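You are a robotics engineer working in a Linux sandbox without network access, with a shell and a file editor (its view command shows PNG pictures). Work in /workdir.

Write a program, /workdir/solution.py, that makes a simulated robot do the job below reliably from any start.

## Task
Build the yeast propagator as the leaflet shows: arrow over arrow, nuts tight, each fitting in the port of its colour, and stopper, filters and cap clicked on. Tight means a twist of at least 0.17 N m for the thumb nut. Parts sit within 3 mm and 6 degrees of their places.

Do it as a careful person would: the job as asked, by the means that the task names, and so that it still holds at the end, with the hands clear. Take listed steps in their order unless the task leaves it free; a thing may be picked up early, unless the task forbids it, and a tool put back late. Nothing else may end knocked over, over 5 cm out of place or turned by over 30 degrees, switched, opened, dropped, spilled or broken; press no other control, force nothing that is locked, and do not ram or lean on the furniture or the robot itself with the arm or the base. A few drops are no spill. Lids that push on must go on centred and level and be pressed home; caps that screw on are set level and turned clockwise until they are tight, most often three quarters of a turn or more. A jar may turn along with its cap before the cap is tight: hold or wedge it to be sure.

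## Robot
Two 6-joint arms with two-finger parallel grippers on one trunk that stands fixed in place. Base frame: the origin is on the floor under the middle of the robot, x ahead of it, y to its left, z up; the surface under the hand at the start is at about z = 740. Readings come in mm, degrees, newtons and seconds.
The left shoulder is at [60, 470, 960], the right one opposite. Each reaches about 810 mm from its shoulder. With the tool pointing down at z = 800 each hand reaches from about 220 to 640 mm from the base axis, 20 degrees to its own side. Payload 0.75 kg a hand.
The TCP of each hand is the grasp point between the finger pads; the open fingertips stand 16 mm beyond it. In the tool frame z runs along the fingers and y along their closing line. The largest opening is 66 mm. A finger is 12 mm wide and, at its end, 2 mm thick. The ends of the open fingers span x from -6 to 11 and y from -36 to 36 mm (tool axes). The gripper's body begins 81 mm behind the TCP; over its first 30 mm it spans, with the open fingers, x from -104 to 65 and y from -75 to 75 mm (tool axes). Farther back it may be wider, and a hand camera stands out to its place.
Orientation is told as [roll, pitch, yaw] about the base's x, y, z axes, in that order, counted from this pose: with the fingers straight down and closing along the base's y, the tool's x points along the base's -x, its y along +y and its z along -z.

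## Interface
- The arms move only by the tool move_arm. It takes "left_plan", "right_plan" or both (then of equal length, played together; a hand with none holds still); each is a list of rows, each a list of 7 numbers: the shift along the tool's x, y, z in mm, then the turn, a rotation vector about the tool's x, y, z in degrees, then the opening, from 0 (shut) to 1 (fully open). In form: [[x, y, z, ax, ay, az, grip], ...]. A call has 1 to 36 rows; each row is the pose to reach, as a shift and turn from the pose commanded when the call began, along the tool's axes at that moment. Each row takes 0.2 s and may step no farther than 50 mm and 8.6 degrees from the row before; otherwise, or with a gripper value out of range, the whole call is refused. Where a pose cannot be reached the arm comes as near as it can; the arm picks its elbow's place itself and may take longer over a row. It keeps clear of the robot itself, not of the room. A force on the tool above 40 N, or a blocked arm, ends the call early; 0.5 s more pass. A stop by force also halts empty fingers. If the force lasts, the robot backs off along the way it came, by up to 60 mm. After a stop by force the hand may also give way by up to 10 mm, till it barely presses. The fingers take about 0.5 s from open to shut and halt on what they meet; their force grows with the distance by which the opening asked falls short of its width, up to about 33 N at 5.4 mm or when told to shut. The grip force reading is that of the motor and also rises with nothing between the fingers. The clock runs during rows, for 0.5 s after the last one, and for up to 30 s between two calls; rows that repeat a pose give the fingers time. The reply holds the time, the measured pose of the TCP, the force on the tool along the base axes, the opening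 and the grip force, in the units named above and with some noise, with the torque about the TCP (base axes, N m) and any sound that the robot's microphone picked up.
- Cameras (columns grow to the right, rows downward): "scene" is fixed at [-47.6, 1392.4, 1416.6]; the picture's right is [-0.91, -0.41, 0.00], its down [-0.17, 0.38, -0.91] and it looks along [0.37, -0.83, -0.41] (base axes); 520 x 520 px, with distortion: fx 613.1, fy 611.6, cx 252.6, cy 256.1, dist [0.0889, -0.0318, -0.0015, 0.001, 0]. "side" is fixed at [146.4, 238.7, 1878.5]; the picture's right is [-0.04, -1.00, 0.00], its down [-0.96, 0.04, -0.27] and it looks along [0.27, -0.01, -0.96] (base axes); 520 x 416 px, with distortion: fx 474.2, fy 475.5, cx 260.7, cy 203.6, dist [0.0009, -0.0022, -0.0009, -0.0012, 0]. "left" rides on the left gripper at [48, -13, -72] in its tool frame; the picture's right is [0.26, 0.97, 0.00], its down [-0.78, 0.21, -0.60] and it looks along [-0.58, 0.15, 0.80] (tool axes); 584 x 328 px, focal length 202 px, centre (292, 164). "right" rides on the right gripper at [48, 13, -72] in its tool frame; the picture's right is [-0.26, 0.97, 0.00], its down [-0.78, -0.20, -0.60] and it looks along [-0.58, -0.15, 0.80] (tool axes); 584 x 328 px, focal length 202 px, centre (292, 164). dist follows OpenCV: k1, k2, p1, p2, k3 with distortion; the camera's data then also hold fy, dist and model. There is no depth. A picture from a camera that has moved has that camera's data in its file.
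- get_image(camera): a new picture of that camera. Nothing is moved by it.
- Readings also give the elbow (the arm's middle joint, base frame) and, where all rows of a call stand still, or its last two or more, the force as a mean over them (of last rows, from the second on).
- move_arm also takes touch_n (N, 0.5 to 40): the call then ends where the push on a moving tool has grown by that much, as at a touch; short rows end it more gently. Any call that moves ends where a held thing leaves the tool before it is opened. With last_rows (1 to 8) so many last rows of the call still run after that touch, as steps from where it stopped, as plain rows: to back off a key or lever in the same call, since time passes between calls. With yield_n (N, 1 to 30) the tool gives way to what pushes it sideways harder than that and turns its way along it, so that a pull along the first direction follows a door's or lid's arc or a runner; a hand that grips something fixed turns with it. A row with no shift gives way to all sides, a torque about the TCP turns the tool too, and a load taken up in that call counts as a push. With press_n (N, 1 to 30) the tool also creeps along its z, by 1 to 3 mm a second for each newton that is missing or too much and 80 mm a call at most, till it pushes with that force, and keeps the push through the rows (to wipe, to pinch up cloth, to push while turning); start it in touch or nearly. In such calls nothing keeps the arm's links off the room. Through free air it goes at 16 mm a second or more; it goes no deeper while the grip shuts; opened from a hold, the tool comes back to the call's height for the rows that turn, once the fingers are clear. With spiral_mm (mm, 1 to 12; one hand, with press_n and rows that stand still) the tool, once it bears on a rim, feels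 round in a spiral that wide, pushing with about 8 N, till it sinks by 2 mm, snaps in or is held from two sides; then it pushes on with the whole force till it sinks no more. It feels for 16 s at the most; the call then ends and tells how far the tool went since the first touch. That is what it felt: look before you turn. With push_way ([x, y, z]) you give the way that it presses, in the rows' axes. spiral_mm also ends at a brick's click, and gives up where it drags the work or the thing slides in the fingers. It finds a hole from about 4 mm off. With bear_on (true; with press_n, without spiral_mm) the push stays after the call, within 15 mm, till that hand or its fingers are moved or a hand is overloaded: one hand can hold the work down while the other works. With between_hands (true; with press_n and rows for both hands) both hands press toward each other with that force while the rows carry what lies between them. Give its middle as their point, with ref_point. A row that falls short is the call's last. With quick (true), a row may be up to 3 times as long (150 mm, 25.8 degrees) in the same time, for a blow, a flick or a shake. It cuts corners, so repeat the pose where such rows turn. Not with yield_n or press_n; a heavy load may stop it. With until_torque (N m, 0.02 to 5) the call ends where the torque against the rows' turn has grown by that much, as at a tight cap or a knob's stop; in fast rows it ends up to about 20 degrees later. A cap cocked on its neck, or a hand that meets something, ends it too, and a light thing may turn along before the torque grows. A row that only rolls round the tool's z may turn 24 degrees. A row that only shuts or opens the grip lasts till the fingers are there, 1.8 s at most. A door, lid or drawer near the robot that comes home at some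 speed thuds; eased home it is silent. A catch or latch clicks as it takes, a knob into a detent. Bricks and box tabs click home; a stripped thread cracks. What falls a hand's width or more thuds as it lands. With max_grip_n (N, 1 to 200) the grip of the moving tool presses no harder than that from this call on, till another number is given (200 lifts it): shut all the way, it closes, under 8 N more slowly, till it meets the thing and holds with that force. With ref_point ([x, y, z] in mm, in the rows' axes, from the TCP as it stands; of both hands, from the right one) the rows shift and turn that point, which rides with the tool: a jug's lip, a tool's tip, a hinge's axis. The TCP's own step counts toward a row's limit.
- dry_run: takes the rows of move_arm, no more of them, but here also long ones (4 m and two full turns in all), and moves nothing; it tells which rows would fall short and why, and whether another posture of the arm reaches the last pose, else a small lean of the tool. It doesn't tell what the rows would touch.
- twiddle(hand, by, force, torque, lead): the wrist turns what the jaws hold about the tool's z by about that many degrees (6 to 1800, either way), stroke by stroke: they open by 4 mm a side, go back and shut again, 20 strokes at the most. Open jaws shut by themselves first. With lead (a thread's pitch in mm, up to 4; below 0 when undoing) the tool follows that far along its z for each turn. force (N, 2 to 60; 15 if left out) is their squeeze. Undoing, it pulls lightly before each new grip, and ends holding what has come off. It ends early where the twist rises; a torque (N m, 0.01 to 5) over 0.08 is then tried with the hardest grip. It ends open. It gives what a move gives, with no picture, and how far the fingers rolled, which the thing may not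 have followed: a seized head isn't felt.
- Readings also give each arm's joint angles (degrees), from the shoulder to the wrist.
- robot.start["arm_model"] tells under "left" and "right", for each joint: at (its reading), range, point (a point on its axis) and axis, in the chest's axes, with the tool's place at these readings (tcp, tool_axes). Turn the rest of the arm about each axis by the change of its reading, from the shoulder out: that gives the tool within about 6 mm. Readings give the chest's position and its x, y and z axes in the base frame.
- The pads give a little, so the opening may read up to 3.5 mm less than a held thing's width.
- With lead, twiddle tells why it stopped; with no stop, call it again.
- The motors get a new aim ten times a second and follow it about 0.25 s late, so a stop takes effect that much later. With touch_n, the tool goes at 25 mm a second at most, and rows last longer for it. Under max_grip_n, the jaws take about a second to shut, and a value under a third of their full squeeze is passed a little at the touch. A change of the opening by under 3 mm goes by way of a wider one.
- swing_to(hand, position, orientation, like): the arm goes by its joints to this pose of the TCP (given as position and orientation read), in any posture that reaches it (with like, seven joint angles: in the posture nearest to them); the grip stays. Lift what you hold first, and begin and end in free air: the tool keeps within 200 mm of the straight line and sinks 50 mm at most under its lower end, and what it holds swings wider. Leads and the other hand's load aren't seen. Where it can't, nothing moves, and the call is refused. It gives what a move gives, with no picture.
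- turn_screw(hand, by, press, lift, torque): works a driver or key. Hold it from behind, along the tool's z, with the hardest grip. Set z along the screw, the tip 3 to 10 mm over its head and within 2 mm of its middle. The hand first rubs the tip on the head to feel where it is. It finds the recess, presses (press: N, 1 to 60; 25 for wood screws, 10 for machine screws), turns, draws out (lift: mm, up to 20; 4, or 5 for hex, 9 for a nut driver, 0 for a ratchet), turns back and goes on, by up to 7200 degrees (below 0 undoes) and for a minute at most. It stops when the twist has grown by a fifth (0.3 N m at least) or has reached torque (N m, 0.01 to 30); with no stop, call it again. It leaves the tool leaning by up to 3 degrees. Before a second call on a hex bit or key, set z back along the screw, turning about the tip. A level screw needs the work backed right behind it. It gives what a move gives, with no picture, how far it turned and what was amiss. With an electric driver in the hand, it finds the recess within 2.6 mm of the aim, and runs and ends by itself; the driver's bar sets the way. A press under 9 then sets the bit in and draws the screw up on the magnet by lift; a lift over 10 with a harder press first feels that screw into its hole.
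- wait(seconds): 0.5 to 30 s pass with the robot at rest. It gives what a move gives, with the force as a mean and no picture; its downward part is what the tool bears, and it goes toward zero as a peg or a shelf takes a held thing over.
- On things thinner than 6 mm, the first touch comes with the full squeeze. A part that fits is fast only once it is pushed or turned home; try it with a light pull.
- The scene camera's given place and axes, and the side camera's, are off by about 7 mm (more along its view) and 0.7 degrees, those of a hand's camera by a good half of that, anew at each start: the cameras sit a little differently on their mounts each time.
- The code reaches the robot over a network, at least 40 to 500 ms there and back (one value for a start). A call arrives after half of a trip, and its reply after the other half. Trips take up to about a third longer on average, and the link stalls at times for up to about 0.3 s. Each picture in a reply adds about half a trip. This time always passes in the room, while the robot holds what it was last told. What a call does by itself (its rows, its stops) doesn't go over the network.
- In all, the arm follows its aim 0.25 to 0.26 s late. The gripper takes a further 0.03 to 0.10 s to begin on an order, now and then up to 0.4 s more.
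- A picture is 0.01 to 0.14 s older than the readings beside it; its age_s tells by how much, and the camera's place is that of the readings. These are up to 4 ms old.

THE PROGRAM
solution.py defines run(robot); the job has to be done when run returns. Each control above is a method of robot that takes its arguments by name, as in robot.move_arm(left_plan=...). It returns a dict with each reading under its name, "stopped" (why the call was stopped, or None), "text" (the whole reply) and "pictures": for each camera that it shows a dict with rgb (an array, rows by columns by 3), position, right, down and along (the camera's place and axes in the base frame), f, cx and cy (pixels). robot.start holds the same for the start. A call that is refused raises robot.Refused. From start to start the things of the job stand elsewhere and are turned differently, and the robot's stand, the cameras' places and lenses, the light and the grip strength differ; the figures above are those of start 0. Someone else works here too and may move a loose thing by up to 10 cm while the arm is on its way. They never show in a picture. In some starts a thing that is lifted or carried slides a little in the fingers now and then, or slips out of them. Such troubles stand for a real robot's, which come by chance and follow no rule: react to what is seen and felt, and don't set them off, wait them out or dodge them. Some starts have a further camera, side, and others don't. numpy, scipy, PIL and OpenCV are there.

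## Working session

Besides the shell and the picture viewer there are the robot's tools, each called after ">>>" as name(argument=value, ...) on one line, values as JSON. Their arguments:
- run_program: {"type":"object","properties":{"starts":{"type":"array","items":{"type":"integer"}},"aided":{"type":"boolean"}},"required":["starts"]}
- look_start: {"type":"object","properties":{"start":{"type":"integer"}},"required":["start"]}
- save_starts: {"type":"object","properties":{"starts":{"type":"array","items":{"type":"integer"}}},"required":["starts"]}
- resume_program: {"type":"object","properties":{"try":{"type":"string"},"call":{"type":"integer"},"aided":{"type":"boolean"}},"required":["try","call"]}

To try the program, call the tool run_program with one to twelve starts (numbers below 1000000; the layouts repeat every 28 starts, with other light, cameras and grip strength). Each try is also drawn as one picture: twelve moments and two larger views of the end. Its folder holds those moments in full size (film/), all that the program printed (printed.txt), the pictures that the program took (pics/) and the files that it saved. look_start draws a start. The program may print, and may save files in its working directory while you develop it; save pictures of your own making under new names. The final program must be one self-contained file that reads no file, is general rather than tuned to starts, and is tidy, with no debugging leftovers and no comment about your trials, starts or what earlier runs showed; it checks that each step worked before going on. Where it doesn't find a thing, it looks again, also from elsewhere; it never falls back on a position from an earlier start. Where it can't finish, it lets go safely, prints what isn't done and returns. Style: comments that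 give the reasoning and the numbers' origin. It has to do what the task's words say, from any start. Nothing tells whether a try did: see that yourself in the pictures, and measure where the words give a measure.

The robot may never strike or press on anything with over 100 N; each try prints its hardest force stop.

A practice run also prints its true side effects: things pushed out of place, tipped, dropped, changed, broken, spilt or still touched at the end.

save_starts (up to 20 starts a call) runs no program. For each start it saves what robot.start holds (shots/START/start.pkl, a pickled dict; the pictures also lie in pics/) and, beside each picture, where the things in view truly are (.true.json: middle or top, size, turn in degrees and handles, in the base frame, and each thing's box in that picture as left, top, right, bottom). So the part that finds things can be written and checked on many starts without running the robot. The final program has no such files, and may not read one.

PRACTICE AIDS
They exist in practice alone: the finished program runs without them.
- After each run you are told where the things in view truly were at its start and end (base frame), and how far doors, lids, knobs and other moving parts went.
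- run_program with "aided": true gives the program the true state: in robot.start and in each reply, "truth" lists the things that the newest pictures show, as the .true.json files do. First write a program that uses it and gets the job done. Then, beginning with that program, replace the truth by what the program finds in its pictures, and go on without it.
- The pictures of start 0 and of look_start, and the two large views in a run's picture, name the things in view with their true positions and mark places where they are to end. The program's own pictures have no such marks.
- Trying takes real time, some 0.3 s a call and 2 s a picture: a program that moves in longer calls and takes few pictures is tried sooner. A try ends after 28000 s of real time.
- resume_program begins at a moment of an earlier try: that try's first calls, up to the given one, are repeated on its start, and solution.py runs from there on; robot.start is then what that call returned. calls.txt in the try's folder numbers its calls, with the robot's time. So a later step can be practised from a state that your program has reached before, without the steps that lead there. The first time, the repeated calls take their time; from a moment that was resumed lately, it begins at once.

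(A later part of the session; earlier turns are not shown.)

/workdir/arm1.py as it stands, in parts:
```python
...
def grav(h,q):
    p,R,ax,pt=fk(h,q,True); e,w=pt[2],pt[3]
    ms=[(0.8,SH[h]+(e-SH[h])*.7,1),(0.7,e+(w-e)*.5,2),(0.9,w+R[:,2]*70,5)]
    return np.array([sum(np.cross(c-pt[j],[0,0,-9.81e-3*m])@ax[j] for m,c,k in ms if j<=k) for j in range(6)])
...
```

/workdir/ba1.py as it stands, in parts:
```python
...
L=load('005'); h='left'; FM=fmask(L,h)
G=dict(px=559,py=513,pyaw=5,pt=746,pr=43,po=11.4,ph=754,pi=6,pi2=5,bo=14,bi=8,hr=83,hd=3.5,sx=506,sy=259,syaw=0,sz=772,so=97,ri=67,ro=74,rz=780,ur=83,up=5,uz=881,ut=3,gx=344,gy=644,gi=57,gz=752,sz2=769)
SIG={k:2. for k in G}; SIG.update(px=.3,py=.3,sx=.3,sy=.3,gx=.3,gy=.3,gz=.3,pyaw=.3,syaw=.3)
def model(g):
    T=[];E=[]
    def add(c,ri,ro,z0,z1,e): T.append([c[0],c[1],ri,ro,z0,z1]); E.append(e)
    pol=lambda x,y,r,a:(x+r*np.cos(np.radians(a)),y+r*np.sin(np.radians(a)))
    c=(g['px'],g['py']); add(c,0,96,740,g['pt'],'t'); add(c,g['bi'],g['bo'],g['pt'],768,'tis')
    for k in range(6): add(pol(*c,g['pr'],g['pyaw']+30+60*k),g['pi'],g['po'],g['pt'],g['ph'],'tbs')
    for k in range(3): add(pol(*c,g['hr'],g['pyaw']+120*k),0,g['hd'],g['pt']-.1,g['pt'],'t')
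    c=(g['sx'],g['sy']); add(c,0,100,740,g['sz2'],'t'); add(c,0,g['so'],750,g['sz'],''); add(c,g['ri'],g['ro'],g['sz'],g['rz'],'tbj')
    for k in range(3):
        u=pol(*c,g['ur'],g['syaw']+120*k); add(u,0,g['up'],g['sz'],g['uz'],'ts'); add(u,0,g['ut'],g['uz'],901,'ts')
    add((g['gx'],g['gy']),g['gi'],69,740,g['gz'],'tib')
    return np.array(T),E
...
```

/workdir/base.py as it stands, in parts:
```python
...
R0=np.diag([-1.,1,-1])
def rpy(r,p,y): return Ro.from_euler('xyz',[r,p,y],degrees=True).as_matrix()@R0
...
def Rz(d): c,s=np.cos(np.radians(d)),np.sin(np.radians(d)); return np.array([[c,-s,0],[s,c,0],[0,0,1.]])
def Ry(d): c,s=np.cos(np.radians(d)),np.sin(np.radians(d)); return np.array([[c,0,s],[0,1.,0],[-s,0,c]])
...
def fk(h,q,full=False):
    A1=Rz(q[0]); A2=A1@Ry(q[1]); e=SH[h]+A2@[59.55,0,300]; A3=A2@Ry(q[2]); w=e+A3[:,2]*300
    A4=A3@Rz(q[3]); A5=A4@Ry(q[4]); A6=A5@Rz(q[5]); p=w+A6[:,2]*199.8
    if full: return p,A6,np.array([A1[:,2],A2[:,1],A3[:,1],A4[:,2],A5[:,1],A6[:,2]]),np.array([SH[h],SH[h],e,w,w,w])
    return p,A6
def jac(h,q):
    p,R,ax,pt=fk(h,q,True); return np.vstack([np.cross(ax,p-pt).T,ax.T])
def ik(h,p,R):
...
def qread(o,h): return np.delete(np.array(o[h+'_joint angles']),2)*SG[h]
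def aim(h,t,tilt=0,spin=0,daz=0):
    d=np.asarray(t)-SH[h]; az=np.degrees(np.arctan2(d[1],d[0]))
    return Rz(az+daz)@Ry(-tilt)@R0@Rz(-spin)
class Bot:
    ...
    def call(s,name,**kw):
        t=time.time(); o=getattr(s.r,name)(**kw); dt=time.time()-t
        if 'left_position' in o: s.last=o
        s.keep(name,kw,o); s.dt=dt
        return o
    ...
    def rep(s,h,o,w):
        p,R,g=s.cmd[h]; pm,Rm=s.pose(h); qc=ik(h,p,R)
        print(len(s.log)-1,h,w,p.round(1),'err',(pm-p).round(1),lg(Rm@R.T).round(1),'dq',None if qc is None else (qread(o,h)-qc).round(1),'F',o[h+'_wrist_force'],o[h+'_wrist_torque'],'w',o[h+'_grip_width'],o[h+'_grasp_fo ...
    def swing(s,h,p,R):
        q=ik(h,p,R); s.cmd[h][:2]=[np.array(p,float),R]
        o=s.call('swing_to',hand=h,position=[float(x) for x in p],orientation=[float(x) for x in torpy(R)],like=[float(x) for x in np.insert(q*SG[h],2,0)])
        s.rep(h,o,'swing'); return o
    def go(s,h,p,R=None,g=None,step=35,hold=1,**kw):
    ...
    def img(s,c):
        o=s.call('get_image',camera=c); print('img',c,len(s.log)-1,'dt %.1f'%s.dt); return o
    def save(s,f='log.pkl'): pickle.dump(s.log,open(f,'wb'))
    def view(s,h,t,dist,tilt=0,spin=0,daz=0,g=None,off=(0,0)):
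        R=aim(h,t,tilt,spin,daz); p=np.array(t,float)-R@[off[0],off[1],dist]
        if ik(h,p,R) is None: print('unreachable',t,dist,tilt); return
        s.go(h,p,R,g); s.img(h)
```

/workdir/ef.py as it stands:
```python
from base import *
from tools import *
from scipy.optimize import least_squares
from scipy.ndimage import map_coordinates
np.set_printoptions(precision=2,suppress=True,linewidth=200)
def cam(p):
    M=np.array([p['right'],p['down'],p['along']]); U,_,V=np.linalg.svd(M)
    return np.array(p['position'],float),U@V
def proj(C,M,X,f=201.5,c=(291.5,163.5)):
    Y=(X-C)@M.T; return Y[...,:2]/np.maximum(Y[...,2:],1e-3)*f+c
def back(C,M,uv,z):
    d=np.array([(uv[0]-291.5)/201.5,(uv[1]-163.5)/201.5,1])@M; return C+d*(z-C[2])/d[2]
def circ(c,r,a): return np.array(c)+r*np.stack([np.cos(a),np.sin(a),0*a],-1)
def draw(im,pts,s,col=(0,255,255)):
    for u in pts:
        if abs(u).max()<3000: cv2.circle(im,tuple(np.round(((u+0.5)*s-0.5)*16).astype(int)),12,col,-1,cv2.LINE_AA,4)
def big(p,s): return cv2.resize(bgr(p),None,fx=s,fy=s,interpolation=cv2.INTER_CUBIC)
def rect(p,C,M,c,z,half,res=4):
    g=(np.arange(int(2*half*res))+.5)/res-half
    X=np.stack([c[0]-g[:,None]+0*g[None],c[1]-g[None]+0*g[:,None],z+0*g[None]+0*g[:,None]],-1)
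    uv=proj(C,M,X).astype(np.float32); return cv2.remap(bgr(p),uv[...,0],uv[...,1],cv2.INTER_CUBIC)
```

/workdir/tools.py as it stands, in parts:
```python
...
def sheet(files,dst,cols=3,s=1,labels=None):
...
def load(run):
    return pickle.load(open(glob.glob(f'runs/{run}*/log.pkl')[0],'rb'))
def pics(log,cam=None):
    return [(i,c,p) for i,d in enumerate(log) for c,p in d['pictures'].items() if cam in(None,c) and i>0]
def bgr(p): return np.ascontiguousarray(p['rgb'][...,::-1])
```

View /workdir/v/a.png

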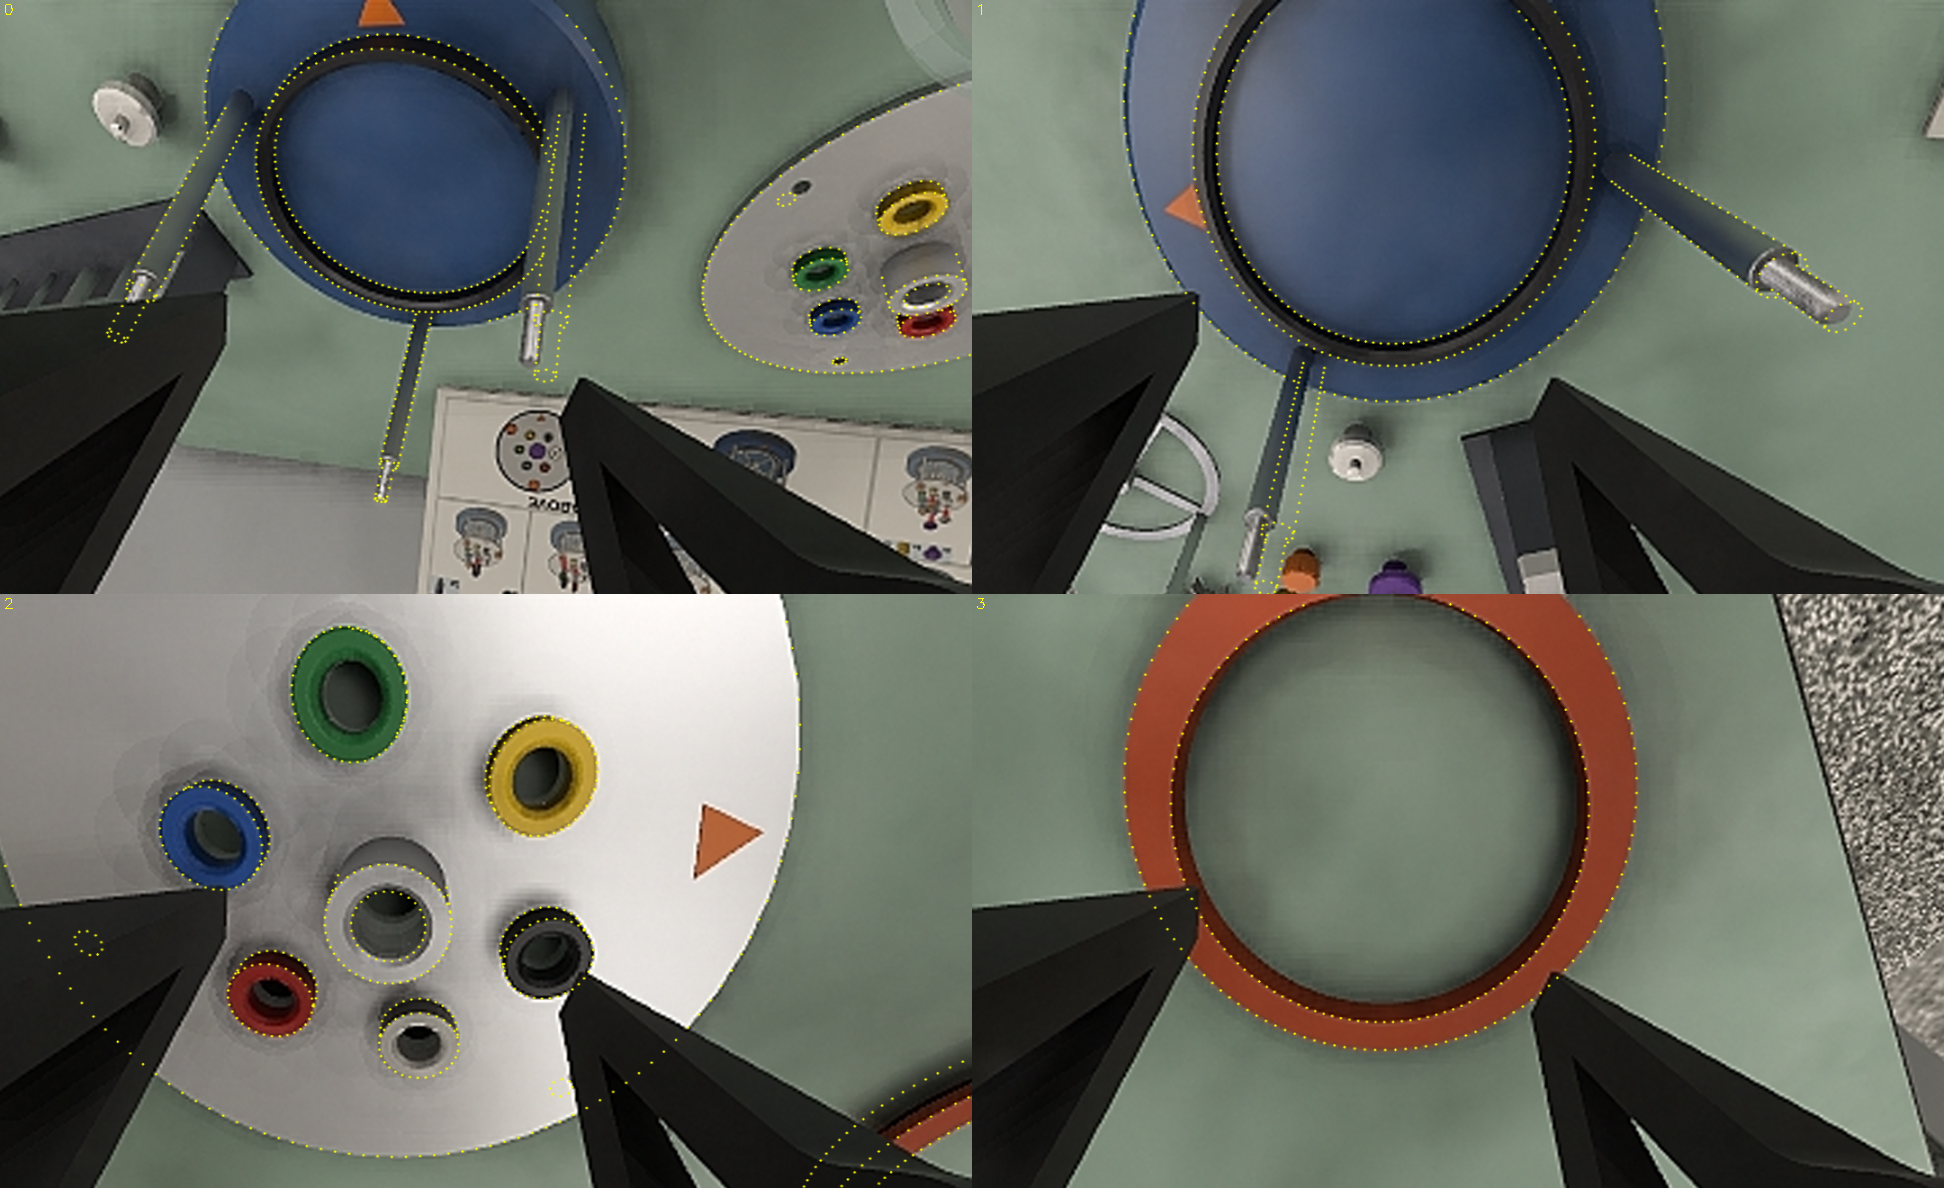

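```bash
cd /workdir; python3 - <<'E'
s=open('ba1.py').read()
s=s.replace("g['pyaw']+120*k","g['pyaw']+g['ha']*(k-1)").replace("g['syaw']+120*k","g['syaw']+g['ua']*(k-1)").replace("G=dict(","G=dict(ha=125,ua=125,ut2=901,").replace("g['uz'],901,","g['uz'],g['ut2'],").replace("ri=67,ro=74,rz=780","ri=66,ro=72,rz=784").replace("sz=772","sz=774").replace("sz2=769","sz2=771")
open('ba1.py','w').write(s)
E
python3 arm1.py 2 6 8 10 12 14 18 20 22 24 26 28 30 32 34 36 38 40 42 44 46 48 50 52 54 56 >/dev/null; python3 ba1.py | sed -n 10,11p;  python3 arm1.py 2 6 8 10 12 14 16 18 20 22 24 26 28 30 32 34 36 38 40 42 44 46 48 50 52 54 56 | sed -n '1,4p;32,33p'
python3 - <<'E'
from ef import *
np.set_printoptions(precision=4)
for h in('left','right'):
    A=[];B=[]
    for st in range(28):
        d=pickle.load(open(f'shots/{st}/start.pkl','rb')); C,M=cam(d['pictures'][h]); R=rpy(*d[h+'_orientation'])
        A.append(R.T@(C-d[h+'_position'])); B.append(M@R)
    print(h,np.mean(A,0),np.std(A,0),np.mean(B,0).round(4).tolist(),np.std(B,0).max())
L=load('005')
for h in('left','right'):
    A=[];B=[];Q=[]
    for i,c,p in pics(L,h):
        d=L[i]['last']; C,M=cam(p); R=rpy(*d[h+'_orientation']); A.append(R.T@(C-d[h+'_position'])); B.append(M@R)
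        Q.append(fk(h,qread(d,h))[0]-d[h+'_position'])
    print(h,np.mean(A,0),np.std(A,0),np.mean(B,0).round(4).tolist(),np.std(B,0).max(),np.mean(Q,0),np.std(Q,0))
E
cat base.py > solution.py; cat >> solution.py <<'E'
def run(robot):
    b=Bot(robot); L='left'; R='right'
    p=[440,300,980]; R1=aim(L,p,15); q0=ik(L,p,R1)
    b.swing(L,p,R1)
    b.swing(R,[330,-250,1000],rpy(0,0,0))
    path=list(np.arange(0,2.6,.2))+list(np.arange(2.4,-2.6,-.2))+list(np.arange(-2.4,1.01,.2))
    for a in path:
        b.go(L,*fk(L,q0+a*np.array([.5,1,1,1,1,1])),hold=0)
    for k in range(3): b.rep(L,b.call('wait',seconds=2),'wait')
    b.go(L,[330,330,1050],rpy(0,0,0))
    b.save()
E
```

```text
1.5 0.11276347027336886
{'ha': 125.05, 'ua': 125.02, 'ut2': 900.42, 'px': 558.87, 'py': 512.98, 'pyaw': 4.77, 'pt': 746.23, 'pr': 43.09, 'po': 11.4, 'ph': 753.98, 'pi': 6.0, 'pi2': 5.0, 'bo': 14.01, 'bi': 8.21, 'hr': 83.16, 'hd': 3.45, 'sx': 506.02, 'sy': 259.02, 'syaw': -0.06, 'sz': 774.23, 'so': 97.0, 'ri': 66.06, 'ro': 72.0, 'rz': 783.91, 'ur': 83.11, 'up': 4.96, 'uz': 879.3, 'ut': 2.69, 'gx': 344.05, 'gy': 644.0, 'gi': 57.01, 'gz': 752.04, 'sz2': 770.81}
[ 0.56  0.16 -0.62 -1.96 -0.54 -4.2   0.02  0.45 -0.03  2.22  1.18 -2.25 -0.   -0.   -0.   -6.32  1.44 -0.39  0.    0.  ] 84.17700070395784
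[0.02 0.03 0.04 0.02 0.05 0.5  0.02 0.02 0.5  0.09 0.09 0.26 0.   0.   0.   0.11 0.12 0.39 0.   0.  ]
[ 0.55  0.22 -0.46 -1.97 -0.46 -4.21  0.03  0.45 -0.03  2.25  1.23 -2.91 -0.01 -0.07 -0.18 -6.36  1.56 -1.24  0.    0.  ] 71.91716413792625
[0.02 0.07 0.06 0.02 0.06 0.5  0.02 0.02 0.5  0.09 0.09 0.48 0.01 0.02 0.15 0.11 0.13 0.58 0.   0.  ]
[ 0.54  0.16 -0.41 -1.97 -0.47 -4.21  0.03  0.44 -0.03  2.26  1.23 -2.56 -0.   -0.08 -0.14 -6.37  1.62 -1.16  0.3   0.06] 69.95747194523862
[0.02 0.08 0.07 0.02 0.06 0.5  0.02 0.02 0.5  0.08 0.09 0.49 0.01 0.02 0.15 0.11 0.13 0.6  0.15 0.27]
left [ 48.2456 -12.861  -71.7089] [0.7154 0.6642 0.2986] [[0.2559, 0.9667, -0.0002], [-0.7758, 0.2052, -0.5966], [-0.5767, 0.1528, 0.8025]] 0.0011145612193063509
right [ 48.2721  12.6457 -72.6653] [0.7916 0.6723 0.149 ] [[-0.2561, 0.9666, 0.0], [-0.7757, -0.2055, -0.5967], [-0.5767, -0.1529, 0.8025]] 0.0010456508881651603
left [ 47.7298 -12.7605 -71.7224] [0.3974 0.5368 0.2241] [[0.2549, 0.967, -0.0003], [-0.7758, 0.2044, -0.597], [-0.5772, 0.1524, 0.8022]] 0.0006082783426994283 [-0.0702 -0.0554  0.0077] [0.2125 0.189  0.2771]
right [ 48.2303  11.7293 -72.6769] [0.3919 0.2866 0.2125] [[-0.257, 0.9664, 0.0003], [-0.775, -0.206, -0.5975], [-0.5774, -0.1538, 0.8019]] 0.0009484638311603593 [ 0.0561 -0.0545 -0.1937] [0.3377 0.2557 0.322 ]
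```

>>> run_program(starts=[0])

```text
start 0: the program ran to its end; ended at 65 s after 62 calls; force stops 0; side effects: none; picture: runs/006_start0/film.png
truly, at the start (base frame, mm): propagator stand middle [506.0, 259.0, 821.0], turned -90.0 degrees; culture vessel middle [353.0, 445.0, 792.0], turned -90.0 degrees; baffle cage middle [323.0, 101.0, 782.0], turned -88.0 degrees; impeller middle [338.0, -29.0, 754.0], turned -86.0 degrees; impeller middle [332.0, -107.0, 754.0], turned -102.0 degrees; vessel gasket middle [344.0, 644.0, 746.0], turned -73.0 degrees; head plate middle [559.0, 513.0, 754.0], turned -85.0 degrees; acidity probe middle [573.0, 93.0, 820.0], turned -77.0 degrees; oxygen probe middle [584.0, 48.0, 820.0], turned -77.0 degrees; temperature probe middle [594.0, 3.0, 820.0], turned -77.0 degrees; air pipe middle [604.0, -42.0, 815.0], turned -77.0 degrees; sample pipe middle [615.0, -87.0, 815.0], turned -77.0 degrees; exhaust condenser middle [625.0, -131.0, 867.0], turned -77.0 degrees; thumb nut middle [422.0, 12.0, 752.0], turned 7.0 degrees; thumb nut middle [422.0, -76.0, 752.0], turned -9.0 degrees; thumb nut middle [501.0, -220.0, 752.0], turned 8.0 degrees
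truly, at the end (base frame, mm): propagator stand middle [506.0, 259.0, 821.0], turned -90.0 degrees; culture vessel middle [353.0, 445.0, 792.0], turned -90.0 degrees; baffle cage middle [323.0, 101.0, 782.0], turned -88.0 degrees; impeller middle [338.0, -29.0, 754.0], turned -86.0 degrees; impeller middle [332.0, -107.0, 754.0], turned -102.0 degrees; vessel gasket middle [344.0, 644.0, 746.0], turned -73.0 degrees; head plate middle [559.0, 513.0, 754.0], turned -85.0 degrees; acidity probe middle [573.0, 93.0, 820.0], turned -77.0 degrees; oxygen probe middle [584.0, 48.0, 820.0], turned -77.0 degrees; temperature probe middle [594.0, 3.0, 820.0], turned -77.0 degrees; air pipe middle [604.0, -42.0, 815.0], turned -77.0 degrees; sample pipe middle [615.0, -87.0, 815.0], turned -77.0 degrees; exhaust condenser middle [625.0, -131.0, 867.0], turned -77.0 degrees; thumb nut middle [422.0, 12.0, 752.0], turned 7.0 degrees; thumb nut middle [422.0, -76.0, 752.0], turned -9.0 degrees; thumb nut middle [501.0, -220.0, 752.0], turned 8.0 degrees
3 -0.4] F [-0.4, 0.3, 1.7] [0.01, -0.05, 0.03] w 65.8 0.1 None dt 0.6 t 46.0
49 left go [443.4 292.7 991.5] err [-1.2 -1.  -3.1] [-0.   0.2  0.2] dq [-0.2  0.2  0.3 -0.  -0.2 -0.3] F [-0.6, 0.1, 2.2] [-0.05, 0.03, -0.01] w 65.8 0.1 None dt 0.6 t 47.0
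50 left go [442.6 294.5 988.6] err [-0.9 -1.4 -3.2] [ 0.1  0.3 -0.3] dq [-0.2  0.3  0.2 -0.  -0.2  0.1] F [-0.3, 0.3, 0.5] [-0.13, -0.11, 0.03] w 65.8 0.0 None dt 0.6 t 48.0
51 left go [441.7 296.3 985.7] err [-1.5 -1.  -3.7] [ 0.2  0.4 -0.2] dq [-0.2  0.3  0.3 -0.  -0.2  0.1] F [-1.3, 0.0, 1.8] [-0.13, -0.13, 0.03] w 65.8 0.0 None dt 0.6 t 48.9
52 left go [440.9 298.2 982.8] err [-0.1 -0.4 -2.4] [-0.1  0.1 -0.2] dq [ 0.   0.2  0.2 -0.2 -0.3  0.4] F [0.6, -0.7, 1.3] [-0.01, -0.16, 0.01] w 65.8 0.1 None dt 0.6 t 49.9
53 left go [440. 300. 980.] err [ 0.1 -1.  -2.4] [-0.1  0.  -0.1] dq [ 0.   0.3  0.1 -0.2 -0.3  0.2] F [0.8, -0.4, 1.6] [-0.05, -0.07, 0.0] w 65.8 0.0 None dt 1.2 t 50.8
54 left go [439.1 301.9 977.2] err [-0.6 -1.3 -2.3] [-0.1  0.1 -0.1] dq [-0.1  0.2  0.3 -0.1 -0.4 -0. ] F [-0.7, -0.9, 1.1] [-0.09, -0.05, 0.02] w 65.8 0.1 None dt 0.6 t 51.7
55 left go [438.2 303.7 974.4] err [-0.9 -1.6 -2.1] [-0.1  0.   0. ] dq [-0.2  0.1  0.3 -0.1 -0.3 -0.2] F [0.4, -0.3, 1.8] [-0.05, 0.02, 0.01] w 65.8 0.2 None dt 0.6 t 52.7
56 left go [437.2 305.6 971.6] err [-0.7 -1.4 -2.5] [-0.   0.2  0. ] dq [-0.2  0.2  0.2 -0.  -0.2 -0.2] F [-0.5, 0.0, 0.6] [-0.13, -0.13, 0.03] w 65.8 0.1 None dt 0.6 t 53.6
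57 left go [436.3 307.4 968.9] err [-1.1 -1.3 -1.9] [0.  0.2 0.1] dq [-0.2  0.2  0.1 -0.  -0.1 -0.3] F [-1.6, -0.8, 1.1] [-0.11, -0.15, 0.04] w 65.8 0.0 None dt 0.6 t 54.5
58 left go [435.3 309.3 966.2] err [-0.6 -1.9 -1.7] [-0.   0.1  0.1] dq [-0.3  0.2  0.1 -0.  -0.2 -0.4] F [1.0, 0.5, 1.1] [-0.09, -0.14, 0.0] w 65.8 0.1 None dt 0.5 t 55.5
59 left wait [435.3 309.3 966.2] err [-1.  -1.6 -2.4] [0.  0.2 0.1] dq [-0.3  0.2  0.2 -0.  -0.2 -0.4] F [0.4, 0.6, 1.0] [-0.1, -0.1, -0.01] w 65.8 0.2 None dt 2.0 t 58.2
60 left wait [435.3 309.3 966.2] err [-1.6 -1.4 -3.1] [0.  0.3 0.1] dq [-0.3  0.3  0.2 -0.  -0.2 -0.4] F [-1.3, -0.7, 0.1] [-0.08, -0.1, 0.02] w 65.8 0.1 None dt 1.4 t 60.9
61 left wait [435.3 309.3 966.2] err [-1.8 -1.2 -3.6] [0.1 0.4 0.2] dq [-0.2  0.3  0.3 -0.  -0.1 -0.4] F [-0.1, -0.1, 1.6] [-0.07, -0.07, 0.0] w 65.8 0.1 None dt 1.9 t 63.6
62 left go [ 330.  330. 1050.] err [ -1.2   1.7 -10.5] [1.  1.5 0.1] dq [ 0.1  1.   1.1  0.1 -0.2  0. ] F [1.3, 0.5, -3.2] [-0.07, -0.12, 0.03] w 65.8 0.0 None dt 1.0 t 65.4
```

```bash
cd /workdir; cat >> tools.py <<'E'
def plot(series,dst,w=620,h=300,cols=3):
    ims=[]
    for name,xs,yss in series:
        im=np.full((h,w,3),255,np.uint8); xs=np.asarray(xs,float); yss=np.atleast_2d(np.asarray(yss,float))
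        x0,x1,y0,y1=xs.min(),xs.max(),yss.min(),yss.max(); y1+=1e-9
        for ys,col in zip(yss,[(200,0,0),(0,0,220),(0,150,0),(0,0,0),(200,0,200),(0,160,200)]):
            P=np.stack([40+(xs-x0)/(x1-x0)*(w-50),h-20-(ys-y0)/(y1-y0)*(h-45)],-1).astype(np.int32)
            cv2.polylines(im,[P],False,col,1,cv2.LINE_AA)
            for p in P: cv2.circle(im,tuple(map(int,p)),2,col,-1)
        if y0<0<y1: y=int(h-20+y0/(y1-y0)*(h-45)); cv2.line(im,(40,y),(w,y),(170,170,170))
        cv2.putText(im,f'{name} x {x0:.2f}..{x1:.2f} y {y0:.2f}..{y1:.2f}',(40,14),0,.5,(0,0,0)); ims.append(im)
    sheet(ims,dst,cols,1,['']*len(ims))
E
python3 - <<'E'
from ef import *
L=load('006'); h='left'; qc=[];qm=[];tau=[]
for d in L[3:-1]:
    qc.append(ik(h,*d['cmd'][h][:2])); qm.append(ik(h,d[h+'_position'],rpy(*d[h+'_orientation'])))
    J=jac(h,qm[-1]); tau.append(J.T@np.r_[np.array(d[h+'_wrist_force'])/1000,d[h+'_wrist_torque']])
qc=np.array(qc);qm=np.array(qm);tau=np.array(tau); n=np.arange(len(qc))
plot([(f'q{j+1}',n,[qm[:,j]-qc[:,j],tau[:,j],(qc[:,j]-qc[0,j])*.1]) for j in range(6)],'v/a.png')
L2=load('005')
for h in('left','right'):
  D=[];T=[];Gv=[]
  from arm1 import grav
  for d in L+L2[:88]:
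    if h+'_position' not in d or d['name']=='start' or d['kw'].get('hand',h)!=h or (d['name']=='move_arm' and h+'_plan' not in d['kw']) or d['name']=='wait': continue
    q=ik(h,d[h+'_position'],rpy(*d[h+'_orientation'])); D.append(q-ik(h,*d['cmd'][h][:2])); T.append(jac(h,q).T@np.r_[np.array(d[h+'_wrist_force'])/1000,d[h+'_wrist_torque']]); Gv.append(grav(h,q))
  D=np.array(D);T=np.array(T);Gv=np.array(Gv)
  for j in range(6):
    A=np.stack([T[:,j],Gv[:,j],np.ones(len(D))],1); c=np.linalg.lstsq(A,D[:,j],rcond=None)[0]; print(h,j+1,c,(A@c-D[:,j]).std().round(3),D[:,j].std().round(2))
E
```

```text
left 1 [0.25 0.   0.01] 0.166 0.18
left 2 [ 0.57 -0.07  1.11] 0.355 0.6
left 3 [ 0.28  0.27 -0.51] 0.229 0.39
left 4 [0.23 0.4  0.02] 0.192 0.19
left 5 [-0.02  0.17 -0.04] 0.257 0.26
left 6 [2.29 0.   0.03] 0.276 0.28
right 1 [ 0.17  0.   -0.05] 0.106 0.12
right 2 [ 0.36 -0.32  3.45] 0.421 0.67
right 3 [ 0.28  0.4  -0.96] 0.231 0.51
right 4 [   0.39 -287.43    0.17] 0.238 0.45
right 5 [-0.2   0.71  0.13] 0.286 0.37
right 6 [-7.17 -0.   -0.06] 0.439 0.52
```

View /workdir/v/a.png

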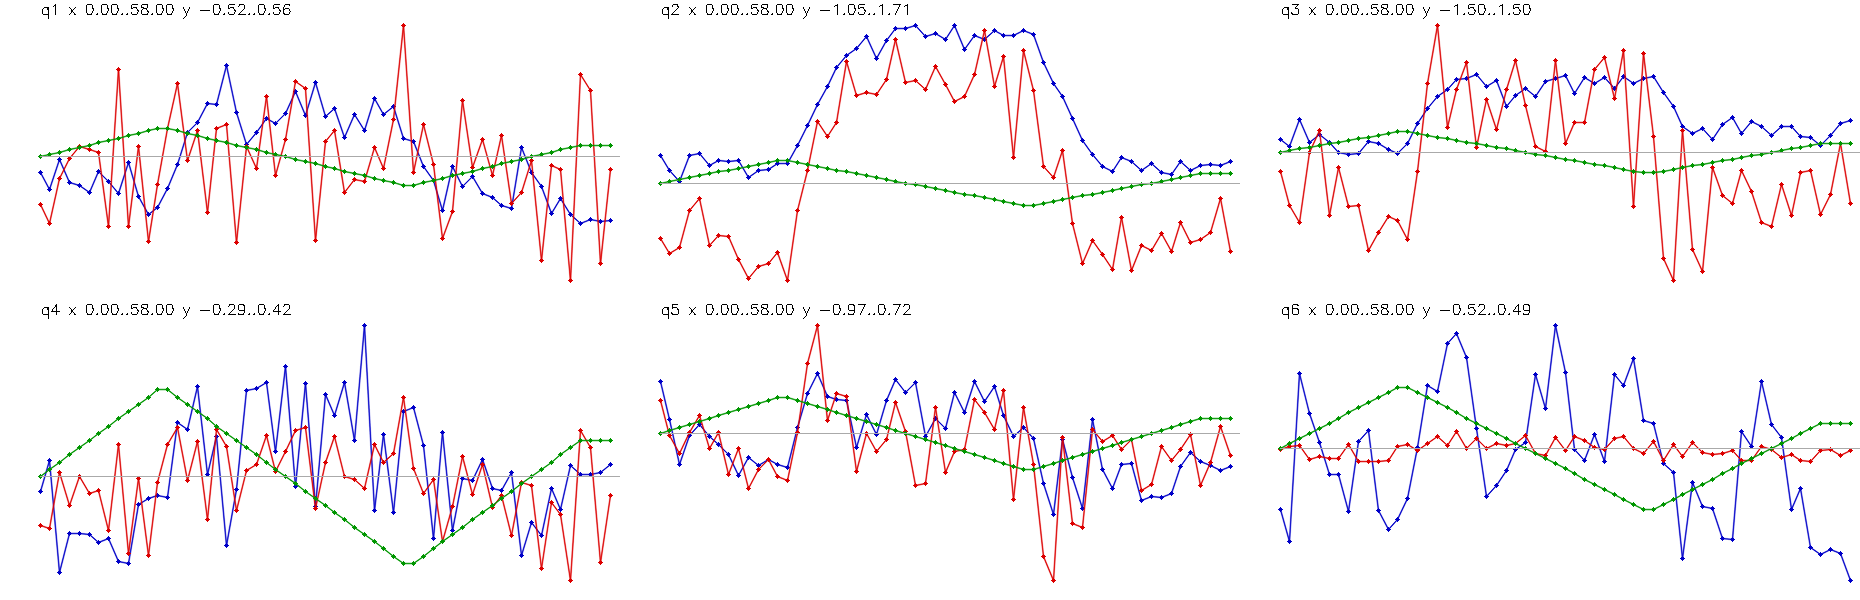

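```bash
cd /workdir; cat base.py > solution.py; cat >> solution.py <<'E'
def run(robot):
    b=Bot(robot); L='left'; R='right'
    b.swing(L,[330,300,1050],rpy(0,0,0))
    for k in range(4):
        for o in (b.last,b.img(L),b.call('wait',seconds=1)):
            if o.get('pictures'): p=o['pictures'][L]; print('   cam',p['position'],p['along'],p['age_s'],o.get('taken'))
            else: print('   tcp',o['left_position'],o['left_orientation'],o['left_joint angles'])
    b.swing(R,[330,-200,1000],rpy(0,0,0))
    H=Rz(90)@Ry(-90)@R0
    b.swing(R,[360,0,920],H)
    b.go(L,[330,60,1090],Rz(-60)@R0); b.img(L)
    for g in(1,.3):
      for sp in ((0,45,90,135,170) if g==1 else (170,90,45,0)):
        b.go(R,[360,0,920],H@Rz(sp),g=g); b.img(L)
    b.go(R,[360,-200,1000],H,g=1); b.swing(R,[330,-300,1050],rpy(0,0,0))
    # profiles with the left camera turned over
    b.go(L,[330,100,1050],rpy(0,0,0))
    for t,d,ti,sp in [([573,93,850],110,50,0),([573,93,850],70,60,0),([584,48,850],70,70,0),([584,48,850],140,50,0),([480,135,755],120,20,0),([480,135,755],55,35,0),([480,135,755],140,20,0),([485,0,755],130,30,0),([485,0,755],60,35,0),([422,12,755],130,30,0),([323,101,790],130,30,0),([323,101,790],100,45,0),([323,101,790],230,20,0)]:
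        b.view(L,t,d,ti,sp)
    Rp=Ry(-25)@R0
    b.go(L,[375,262,980],Rp,g=0); b.go(L,[375,262,780],Rp); b.img(L)
    for x in range(385,480,10): b.go(L,[x,262,780],Rp,step=5)
    b.img(L); b.go(L,[420,262,800],Rp); b.go(L,[400,262,1000],Rp)
    b.save()
E
```

```text
(no output)
```

>>> run_program(starts=[0])

```text
start 0: the program ran to its end; ended at 95 s after 76 calls; force stops 2, the hardest at 40 N; side effects: none; picture: runs/007_start0/film.png
truly, at the start (base frame, mm): propagator stand middle [506.0, 259.0, 821.0], turned -90.0 degrees; culture vessel middle [353.0, 445.0, 792.0], turned -90.0 degrees; baffle cage middle [323.0, 101.0, 782.0], turned -88.0 degrees; impeller middle [338.0, -29.0, 754.0], turned -86.0 degrees; impeller middle [332.0, -107.0, 754.0], turned -102.0 degrees; vessel gasket middle [344.0, 644.0, 746.0], turned -73.0 degrees; head plate middle [559.0, 513.0, 754.0], turned -85.0 degrees; acidity probe middle [573.0, 93.0, 820.0], turned -77.0 degrees; oxygen probe middle [584.0, 48.0, 820.0], turned -77.0 degrees; temperature probe middle [594.0, 3.0, 820.0], turned -77.0 degrees; air pipe middle [604.0, -42.0, 815.0], turned -77.0 degrees; sample pipe middle [615.0, -87.0, 815.0], turned -77.0 degrees; exhaust condenser middle [625.0, -131.0, 867.0], turned -77.0 degrees; thumb nut middle [422.0, 12.0, 752.0], turned 7.0 degrees; thumb nut middle [422.0, -76.0, 752.0], turned -9.0 degrees; thumb nut middle [501.0, -220.0, 752.0], turned 8.0 degrees
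truly, at the end (base frame, mm): propagator stand middle [511.0, 227.0, 821.0], turned -74.0 degrees; culture vessel middle [353.0, 445.0, 792.0], turned -90.0 degrees; baffle cage middle [323.0, 101.0, 782.0], turned -88.0 degrees; impeller middle [338.0, -29.0, 754.0], turned -86.0 degrees; impeller middle [332.0, -107.0, 754.0], turned -102.0 degrees; vessel gasket middle [344.0, 644.0, 746.0], turned -73.0 degrees; head plate middle [559.0, 513.0, 754.0], turned -85.0 degrees; acidity probe middle [573.0, 93.0, 820.0], turned -77.0 degrees; oxygen probe middle [584.0, 48.0, 820.0], turned -77.0 degrees; temperature probe middle [594.0, 3.0, 820.0], turned -77.0 degrees; air pipe middle [604.0, -42.0, 815.0], turned -77.0 degrees; sample pipe middle [615.0, -87.0, 815.0], turned -77.0 degrees; exhaust condenser middle [625.0, -131.0, 867.0], turned -77.0 degrees; thumb nut middle [422.0, 12.0, 752.0], turned 7.0 degrees; thumb nut middle [422.0, -76.0, 752.0], turned -9.0 degrees; thumb nut middle [501.0, -220.0, 752.0], turned 8.0 degrees
.5, 2.3, -0.6] [-0.15, -0.05, -0.04] w 0.1 25.7 None dt 1.3 t 75.4
62 left go [375. 262. 780.] err [-1.9 -0.7 21.7] [-0.2 -0.6 -0.4] dq [-0.4 -4.1  0.5 -6.1  2.   6.7] F [0.7, -1.3, 1.7] [0.13, 0.0, 0.1] w 0.1 26.1 None dt 1.2 t 77.6
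img left 63 dt 1.2
64 left go [385. 262. 780.] err [-5.8  2.9 19.2] [ 0.2 -0.1 -0.4] dq [-0.4 -4.1  1.3 -5.7  1.8  6.3] F [-3.3, 2.5, 1.9] [0.14, 0.02, 0.05] w 0.1 26.4 None dt 0.8 t 79.3
65 left go [395. 262. 780.] err [-5.7  2.  19.7] [-0.  -0.2 -0.4] dq [-0.3 -4.2  1.3 -5.5  1.7  6. ] F [-3.2, 2.2, 1.5] [0.12, 0.01, 0.01] w 0.1 26.1 None dt 0.7 t 80.6
66 left go [405. 262. 780.] err [-5.8  1.8 19.5] [-0.1 -0.1 -0.4] dq [-0.3 -4.   1.2 -5.3  1.7  5.8] F [-3.9, 2.0, 1.0] [0.01, 0.01, -0.03] w 0.1 25.5 None dt 0.7 t 82.0
67 left go [415. 262. 780.] err [-7.   1.  19.2] [-0.2  0.  -0.5] dq [-0.4 -4.   1.4 -5.   1.6  5.3] F [-6.0, 3.0, 2.0] [-0.11, -0.06, -0.08] w 0.1 25.8 None dt 0.8 t 83.3
68 left go [425. 262. 780.] err [-16.3  -1.7  15.9] [ 0.   0.8 -0.2] dq [-1.5 -4.   2.2 -5.3  2.   4.1] F [-17.4, 6.3, 7.7] [-0.05, -0.27, 0.08] w 0.1 26.4 None dt 1.7 t 84.6
69 left go [435. 262. 780.] err [-22.7  -4.7  14.4] [-0.1  1.4  0.1] dq [-2.4 -4.   2.7 -5.3  2.3  3.1] F [-24.0, 7.2, 8.9] [-0.02, -0.53, 0.25] w 0.1 25.6 None dt 1.1 t 85.9
70 left go [445. 262. 780.] err [-21.9  -5.6  12.8] [0.  1.5 0. ] dq [-2.3 -3.5  2.4 -4.9  2.2  2.7] F [-21.6, 5.5, 6.0] [0.04, -0.39, 0.3] w 0.1 25.8 None dt 1.2 t 87.3
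71 left go [455. 262. 780.] err [-24.3  -4.7  12.2] [ 0.8  1.8 -1.1] dq [-2.4 -3.7  2.8 -4.6  2.6  3.7] F [-23.5, 7.2, 8.4] [0.15, -0.14, 0.13] w 0.1 26.1 None dt 1.2 t 88.6
72 left go [465. 262. 780.] err [-29.8  -5.3  12.6] [ 1.5  2.3 -1.8] dq [-2.9 -4.1  3.4 -4.4  3.3  3.8] F [-5.1, 0.3, 8.2] [0.11, 0.16, -0.02] w 12.8 0.0 stopped in row 3 (left hand): the force on the tool passed its limit at 40 N (the readings are from after the stop); the commanded pose is now the measured one dt 2.0 t 89.9
73 left go [475. 262. 780.] err [-36.5  -5.   12.3] [ 1.3  2.6 -1.4] dq [-3.3 -4.7  4.6 -3.8  2.9  2.3] F [-16.1, 7.1, 10.6] [0.0, 0.09, -0.08] w 0.2 0.0 None dt 0.9 t 91.3
img left 74 dt 0.9
75 left go [420. 262. 800.] err [-26.7  -4.2   9.6] [ 1.   2.3 -1.1] dq [-2.9 -3.5  2.4 -5.8  3.2  4.4] F [3.7, -1.7, -3.2] [-0.18, -0.04, -0.03] w 0.2 0.0 None dt 1.1 t 93.0
76 left go [ 400.  262. 1000.] err [-21.   -5.2   6.3] [ 1.7  2.7 -0.8] dq [-2.7 -1.1 -0.8 -1.   5.3  0.1] F [0.7, -0.9, -2.7] [-0.07, -0.14, -0.05] w 0.2 0.0 None dt 1.3 t 95.1
```

```bash
cd /workdir; sed -n 1,18p runs/007_start0/printed.txt | cut -c1-150; grep -v '^img\|^   ' runs/007_start0/printed.txt | cut -c1-260 | sed -n '15,32p'; python3 -c "
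from tools import *
L=load('007'); P=pics(L,'left')[4:]
sheet([bgr(p) for i,c,p in P[1:10]],'v/a.png',3,1.1,[i for i,c,p in P[1:10]])
sheet([cv2.rotate(bgr(p),cv2.ROTATE_180) for i,c,p in P[10:]],'v/b.png',3,1.1,[i for i,c,p in P[10:]])
"
```

```text
1 left swing [ 330.  300. 1050.] err [ 0.7 -1.8 -6.6] [1.  1.2 0.1] dq [-0.3  1.4 -0.2  0.2  0.3 -0.3] F [4.4, -3.3, 2.8] [0.05, 0.12, 0.02] w 65.8 0.
img left 2 dt 0.8
   tcp [330.7, 298.2, 1043.4] [1.0, 1.2, 0.1] [32.5, -6.2, 0.0, 100.3, -0.2, 87.4, 32.5]
   cam [ 284.7  284.4 1115.7] [ 0.5608  0.1668 -0.811 ] 0.029 
   tcp [330.5, 298.6, 1043.1] [1.0, 1.2, 0.1] [32.5, -6.3, 0.0, 100.5, -0.2, 87.4, 32.5]
img left 4 dt 0.8
   tcp [330.5, 298.6, 1043.1] [1.0, 1.2, 0.1] [32.5, -6.3, 0.0, 100.5, -0.2, 87.4, 32.5]
   cam [ 284.5  284.6 1115.6] [ 0.5608  0.1669 -0.811 ] 0.036 
   tcp [330.4, 298.7, 1043.1] [1.0, 1.2, 0.1] [32.4, -6.3, 0.0, 100.5, -0.2, 87.3, 32.5]
img left 6 dt 1.1
   tcp [330.4, 298.7, 1043.1] [1.0, 1.2, 0.1] [32.4, -6.3, 0.0, 100.5, -0.2, 87.3, 32.5]
   cam [ 284.4  284.8 1115.5] [ 0.5608  0.167  -0.8109] 0.042 
   tcp [330.3, 299.0, 1043.0] [1.0, 1.2, 0.1] [32.4, -6.4, 0.0, 100.6, -0.2, 87.3, 32.5]
img left 8 dt 0.7
   tcp [330.3, 299.0, 1043.0] [1.0, 1.2, 0.1] [32.4, -6.4, 0.0, 100.6, -0.2, 87.3, 32.5]
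   cam [ 284.3  284.9 1115.5] [ 0.5609  0.167  -0.8108] 0.049 
   tcp [330.2, 299.1, 1043.0] [1.0, 1.1, 0.1] [32.4, -6.4, 0.0, 100.6, -0.2, 87.3, 32.5]
10 right swing [ 330. -200. 1000.] err [  0.3   0.7 -10.2] [-1.4  1.1  0.2] dq [ 0.2  1.7 -0.1 -0.2  0.3 -0.1] F [4.9, 5.0, -0.6] [-0.11, 0.04, 0.03] 
30 right go [360.   0. 920.] err [-1.7 -1.7 -9.1] [ -0.7 -21.1  -0.4] dq [  0.2   0.6   0.7   0.8   0.1 -22.6] F [0.3, 0.1, 0.8] [0.13, 0.03, 0.04] w 19.5 0.1 None dt 1.2 t 37.8
32 right go [ 360. -200. 1000.] err [-30.8   0.7 -16.2] [ -0.5 -21.2  -0.3] dq [  1.6  -1.1   7.    2.3   0.4 -27.1] F [3.7, 0.4, -4.4] [-0.07, -0.05, -0.14] w 65.3 0.0 None dt 1.5 t 40.5
33 right swing [ 330. -300. 1050.] err [-0.4 -0.1 -9.8] [-0.9  1.1  0.2] dq [ 0.1  1.   0.8 -0.1 -0.4 -0.2] F [1.4, 0.7, -2.1] [0.0, -0.13, -0.01] w 65.3 0.0 None dt 2.7 t 44.7
34 left go [ 330.  100. 1050.] err [  0.7  -2.4 -14.8] [ 1.8  1.3 -0.5] dq [-0.1  2.1 -0.4 -0.   0.5  0.5] F [5.3, -8.6, 1.7] [0.15, 0.08, -0.01] w 65.8 0.1 None dt 1.3 t 47.2
35 left go [505.1 142.9 920.7] err [-1.7 -1.  -3.6] [ 0.7  0.2 -0.3] dq [-0.3  0.3 -0.1  3.1  0.4 -2.8] F [0.8, -1.4, 1.9] [0.11, 0.11, 0.01] w 65.8 0.0 None dt 2.1 t 49.7
37 left go [524.2 128.9 885. ] err [-2.  -0.4 -3.8] [ 0.3  0.6 -0.2] dq [-0.2  0.3  0.   0.2  0.5 -0.2] F [0.5, -0.2, 2.5] [0.09, 0.11, 0.02] w 65.8 0.0 None dt 0.8 t 51.4
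39 left go [532.8  89.3 873.9] err [-4.4  0.5 16.7] [-0.5  0.4 -0.1] dq [-0.3 -2.8  1.1  0.1  1.8 -0.6] F [0.3, -0.5, 2.9] [0.24, 0.18, -0.01] w 65.8 0.0 stopped in row 3 (left hand): the force on the tool passed its limit at 40 N (the readings are from after 
41 left go [500.5 115.3 940. ] err [-8.2  2.8  2.5] [ 1.1  1.2 -0.4] dq [-0.3 -1.3  0.6 -0.2  2.4  0.3] F [0.3, -0.1, -3.7] [-0.07, -0.16, -0.04] w 65.8 0.0 None dt 1.0 t 55.0
43 left go [447.9 160.6 867.8] err [-7.6  2.6 18.4] [-0.1 -0.1 -0.3] dq [-0.3 -3.1  0.9  0.1  2.1  0. ] F [-4.8, 3.8, -0.3] [-0.15, -0.12, 0.01] w 65.8 0.0 None dt 1.0 t 57.1
45 left go [455.3 154.7 800.1] err [-3.8  0.2 21.3] [-0.3 -0.   0. ] dq [-0.2 -3.5  0.7 -0.3  2.6 -0. ] F [-0.6, -1.1, 2.3] [0.08, 0.16, 0.02] w 65.8 0.0 None dt 1.0 t 58.9
47 left go [442.6 164.9 886.6] err [-8.   4.4  6.1] [ 1.2  0.9 -0.5] dq [-0.3 -1.4  0.5  0.4  2.4 -0. ] F [0.0, -0.1, -4.2] [-0.07, -0.11, 0.01] w 65.8 0.0 None dt 0.9 t 60.8
49 left go [441.4  48.2 867.6] err [-8.6  3.8 17.3] [ 0.5  0.1 -0.3] dq [-0.5 -2.8  1.   0.6  2.4 -0.5] F [-3.5, 4.8, 0.2] [0.11, 0.14, 0.0] w 65.8 0.1 None dt 1.1 t 62.8
51 left go [461.9  25.5 804.1] err [-8.4  3.1 17. ] [ 0.7  0.2 -0.5] dq [-0.5 -3.   1.6  0.7  2.1 -0.4] F [-3.2, 4.7, 2.3] [0.18, 0.09, -0.02] w 65.8 0.1 None dt 0.9 t 64.7
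53 left go [381.7  63.  867.6] err [-4.2  2.4  9.1] [ 0.9  0.4 -0.1] dq [-0.3 -1.4 -0.1  0.9  2.4 -0.9] F [3.8, -5.6, -2.4] [-0.1, -0.11, -0.01] w 65.8 0.0 None dt 1.0 t 66.7
55 left go [285.3 153.9 902.6] err [-2.8  1.8 14.3] [ 0.6 -0.2 -0.3] dq [-0.4 -2.2 -1.   1.1  3.6 -0.8] F [3.8, -4.6, -1.5] [-0.12, -0.06, 0.02] w 65.8 0.0 None dt 1.1 t 68.8
57 left go [282.  158.6 860.7] err [-2.   2.1 21.6] [-0.  -0.8 -0.1] dq [-0.4 -4.8 -0.1 -4.   4.5  4.3] F [1.8, -0.2, 1.5] [0.11, 0.07, 0.01] w 65.8 0.1 None dt 1.0 t 70.5
59 left go [ 277.3  165.1 1006.1] err [-6.9  5.5 15.5] [ 0.3 -0.2 -0.4] dq [-0.6 -2.1 -0.9  0.5  3.1 -0.3] F [-3.4, 2.2, -2.8] [-0.1, -0.12, -0.04] w 65.8 0.0 None dt 1.1 t 72.7
61 left go [375. 262. 980.] err [-6.5  1.4 19. ] [-0.  -0.2 -0.7] dq [-0.5 -2.4 -1.2 -0.8  3.3  1.6] F [-2.5, 2.3, -0.6] [-0.15, -0.05, -0.04] w 0.1 25.7 None dt 1.3 t 75.4
```

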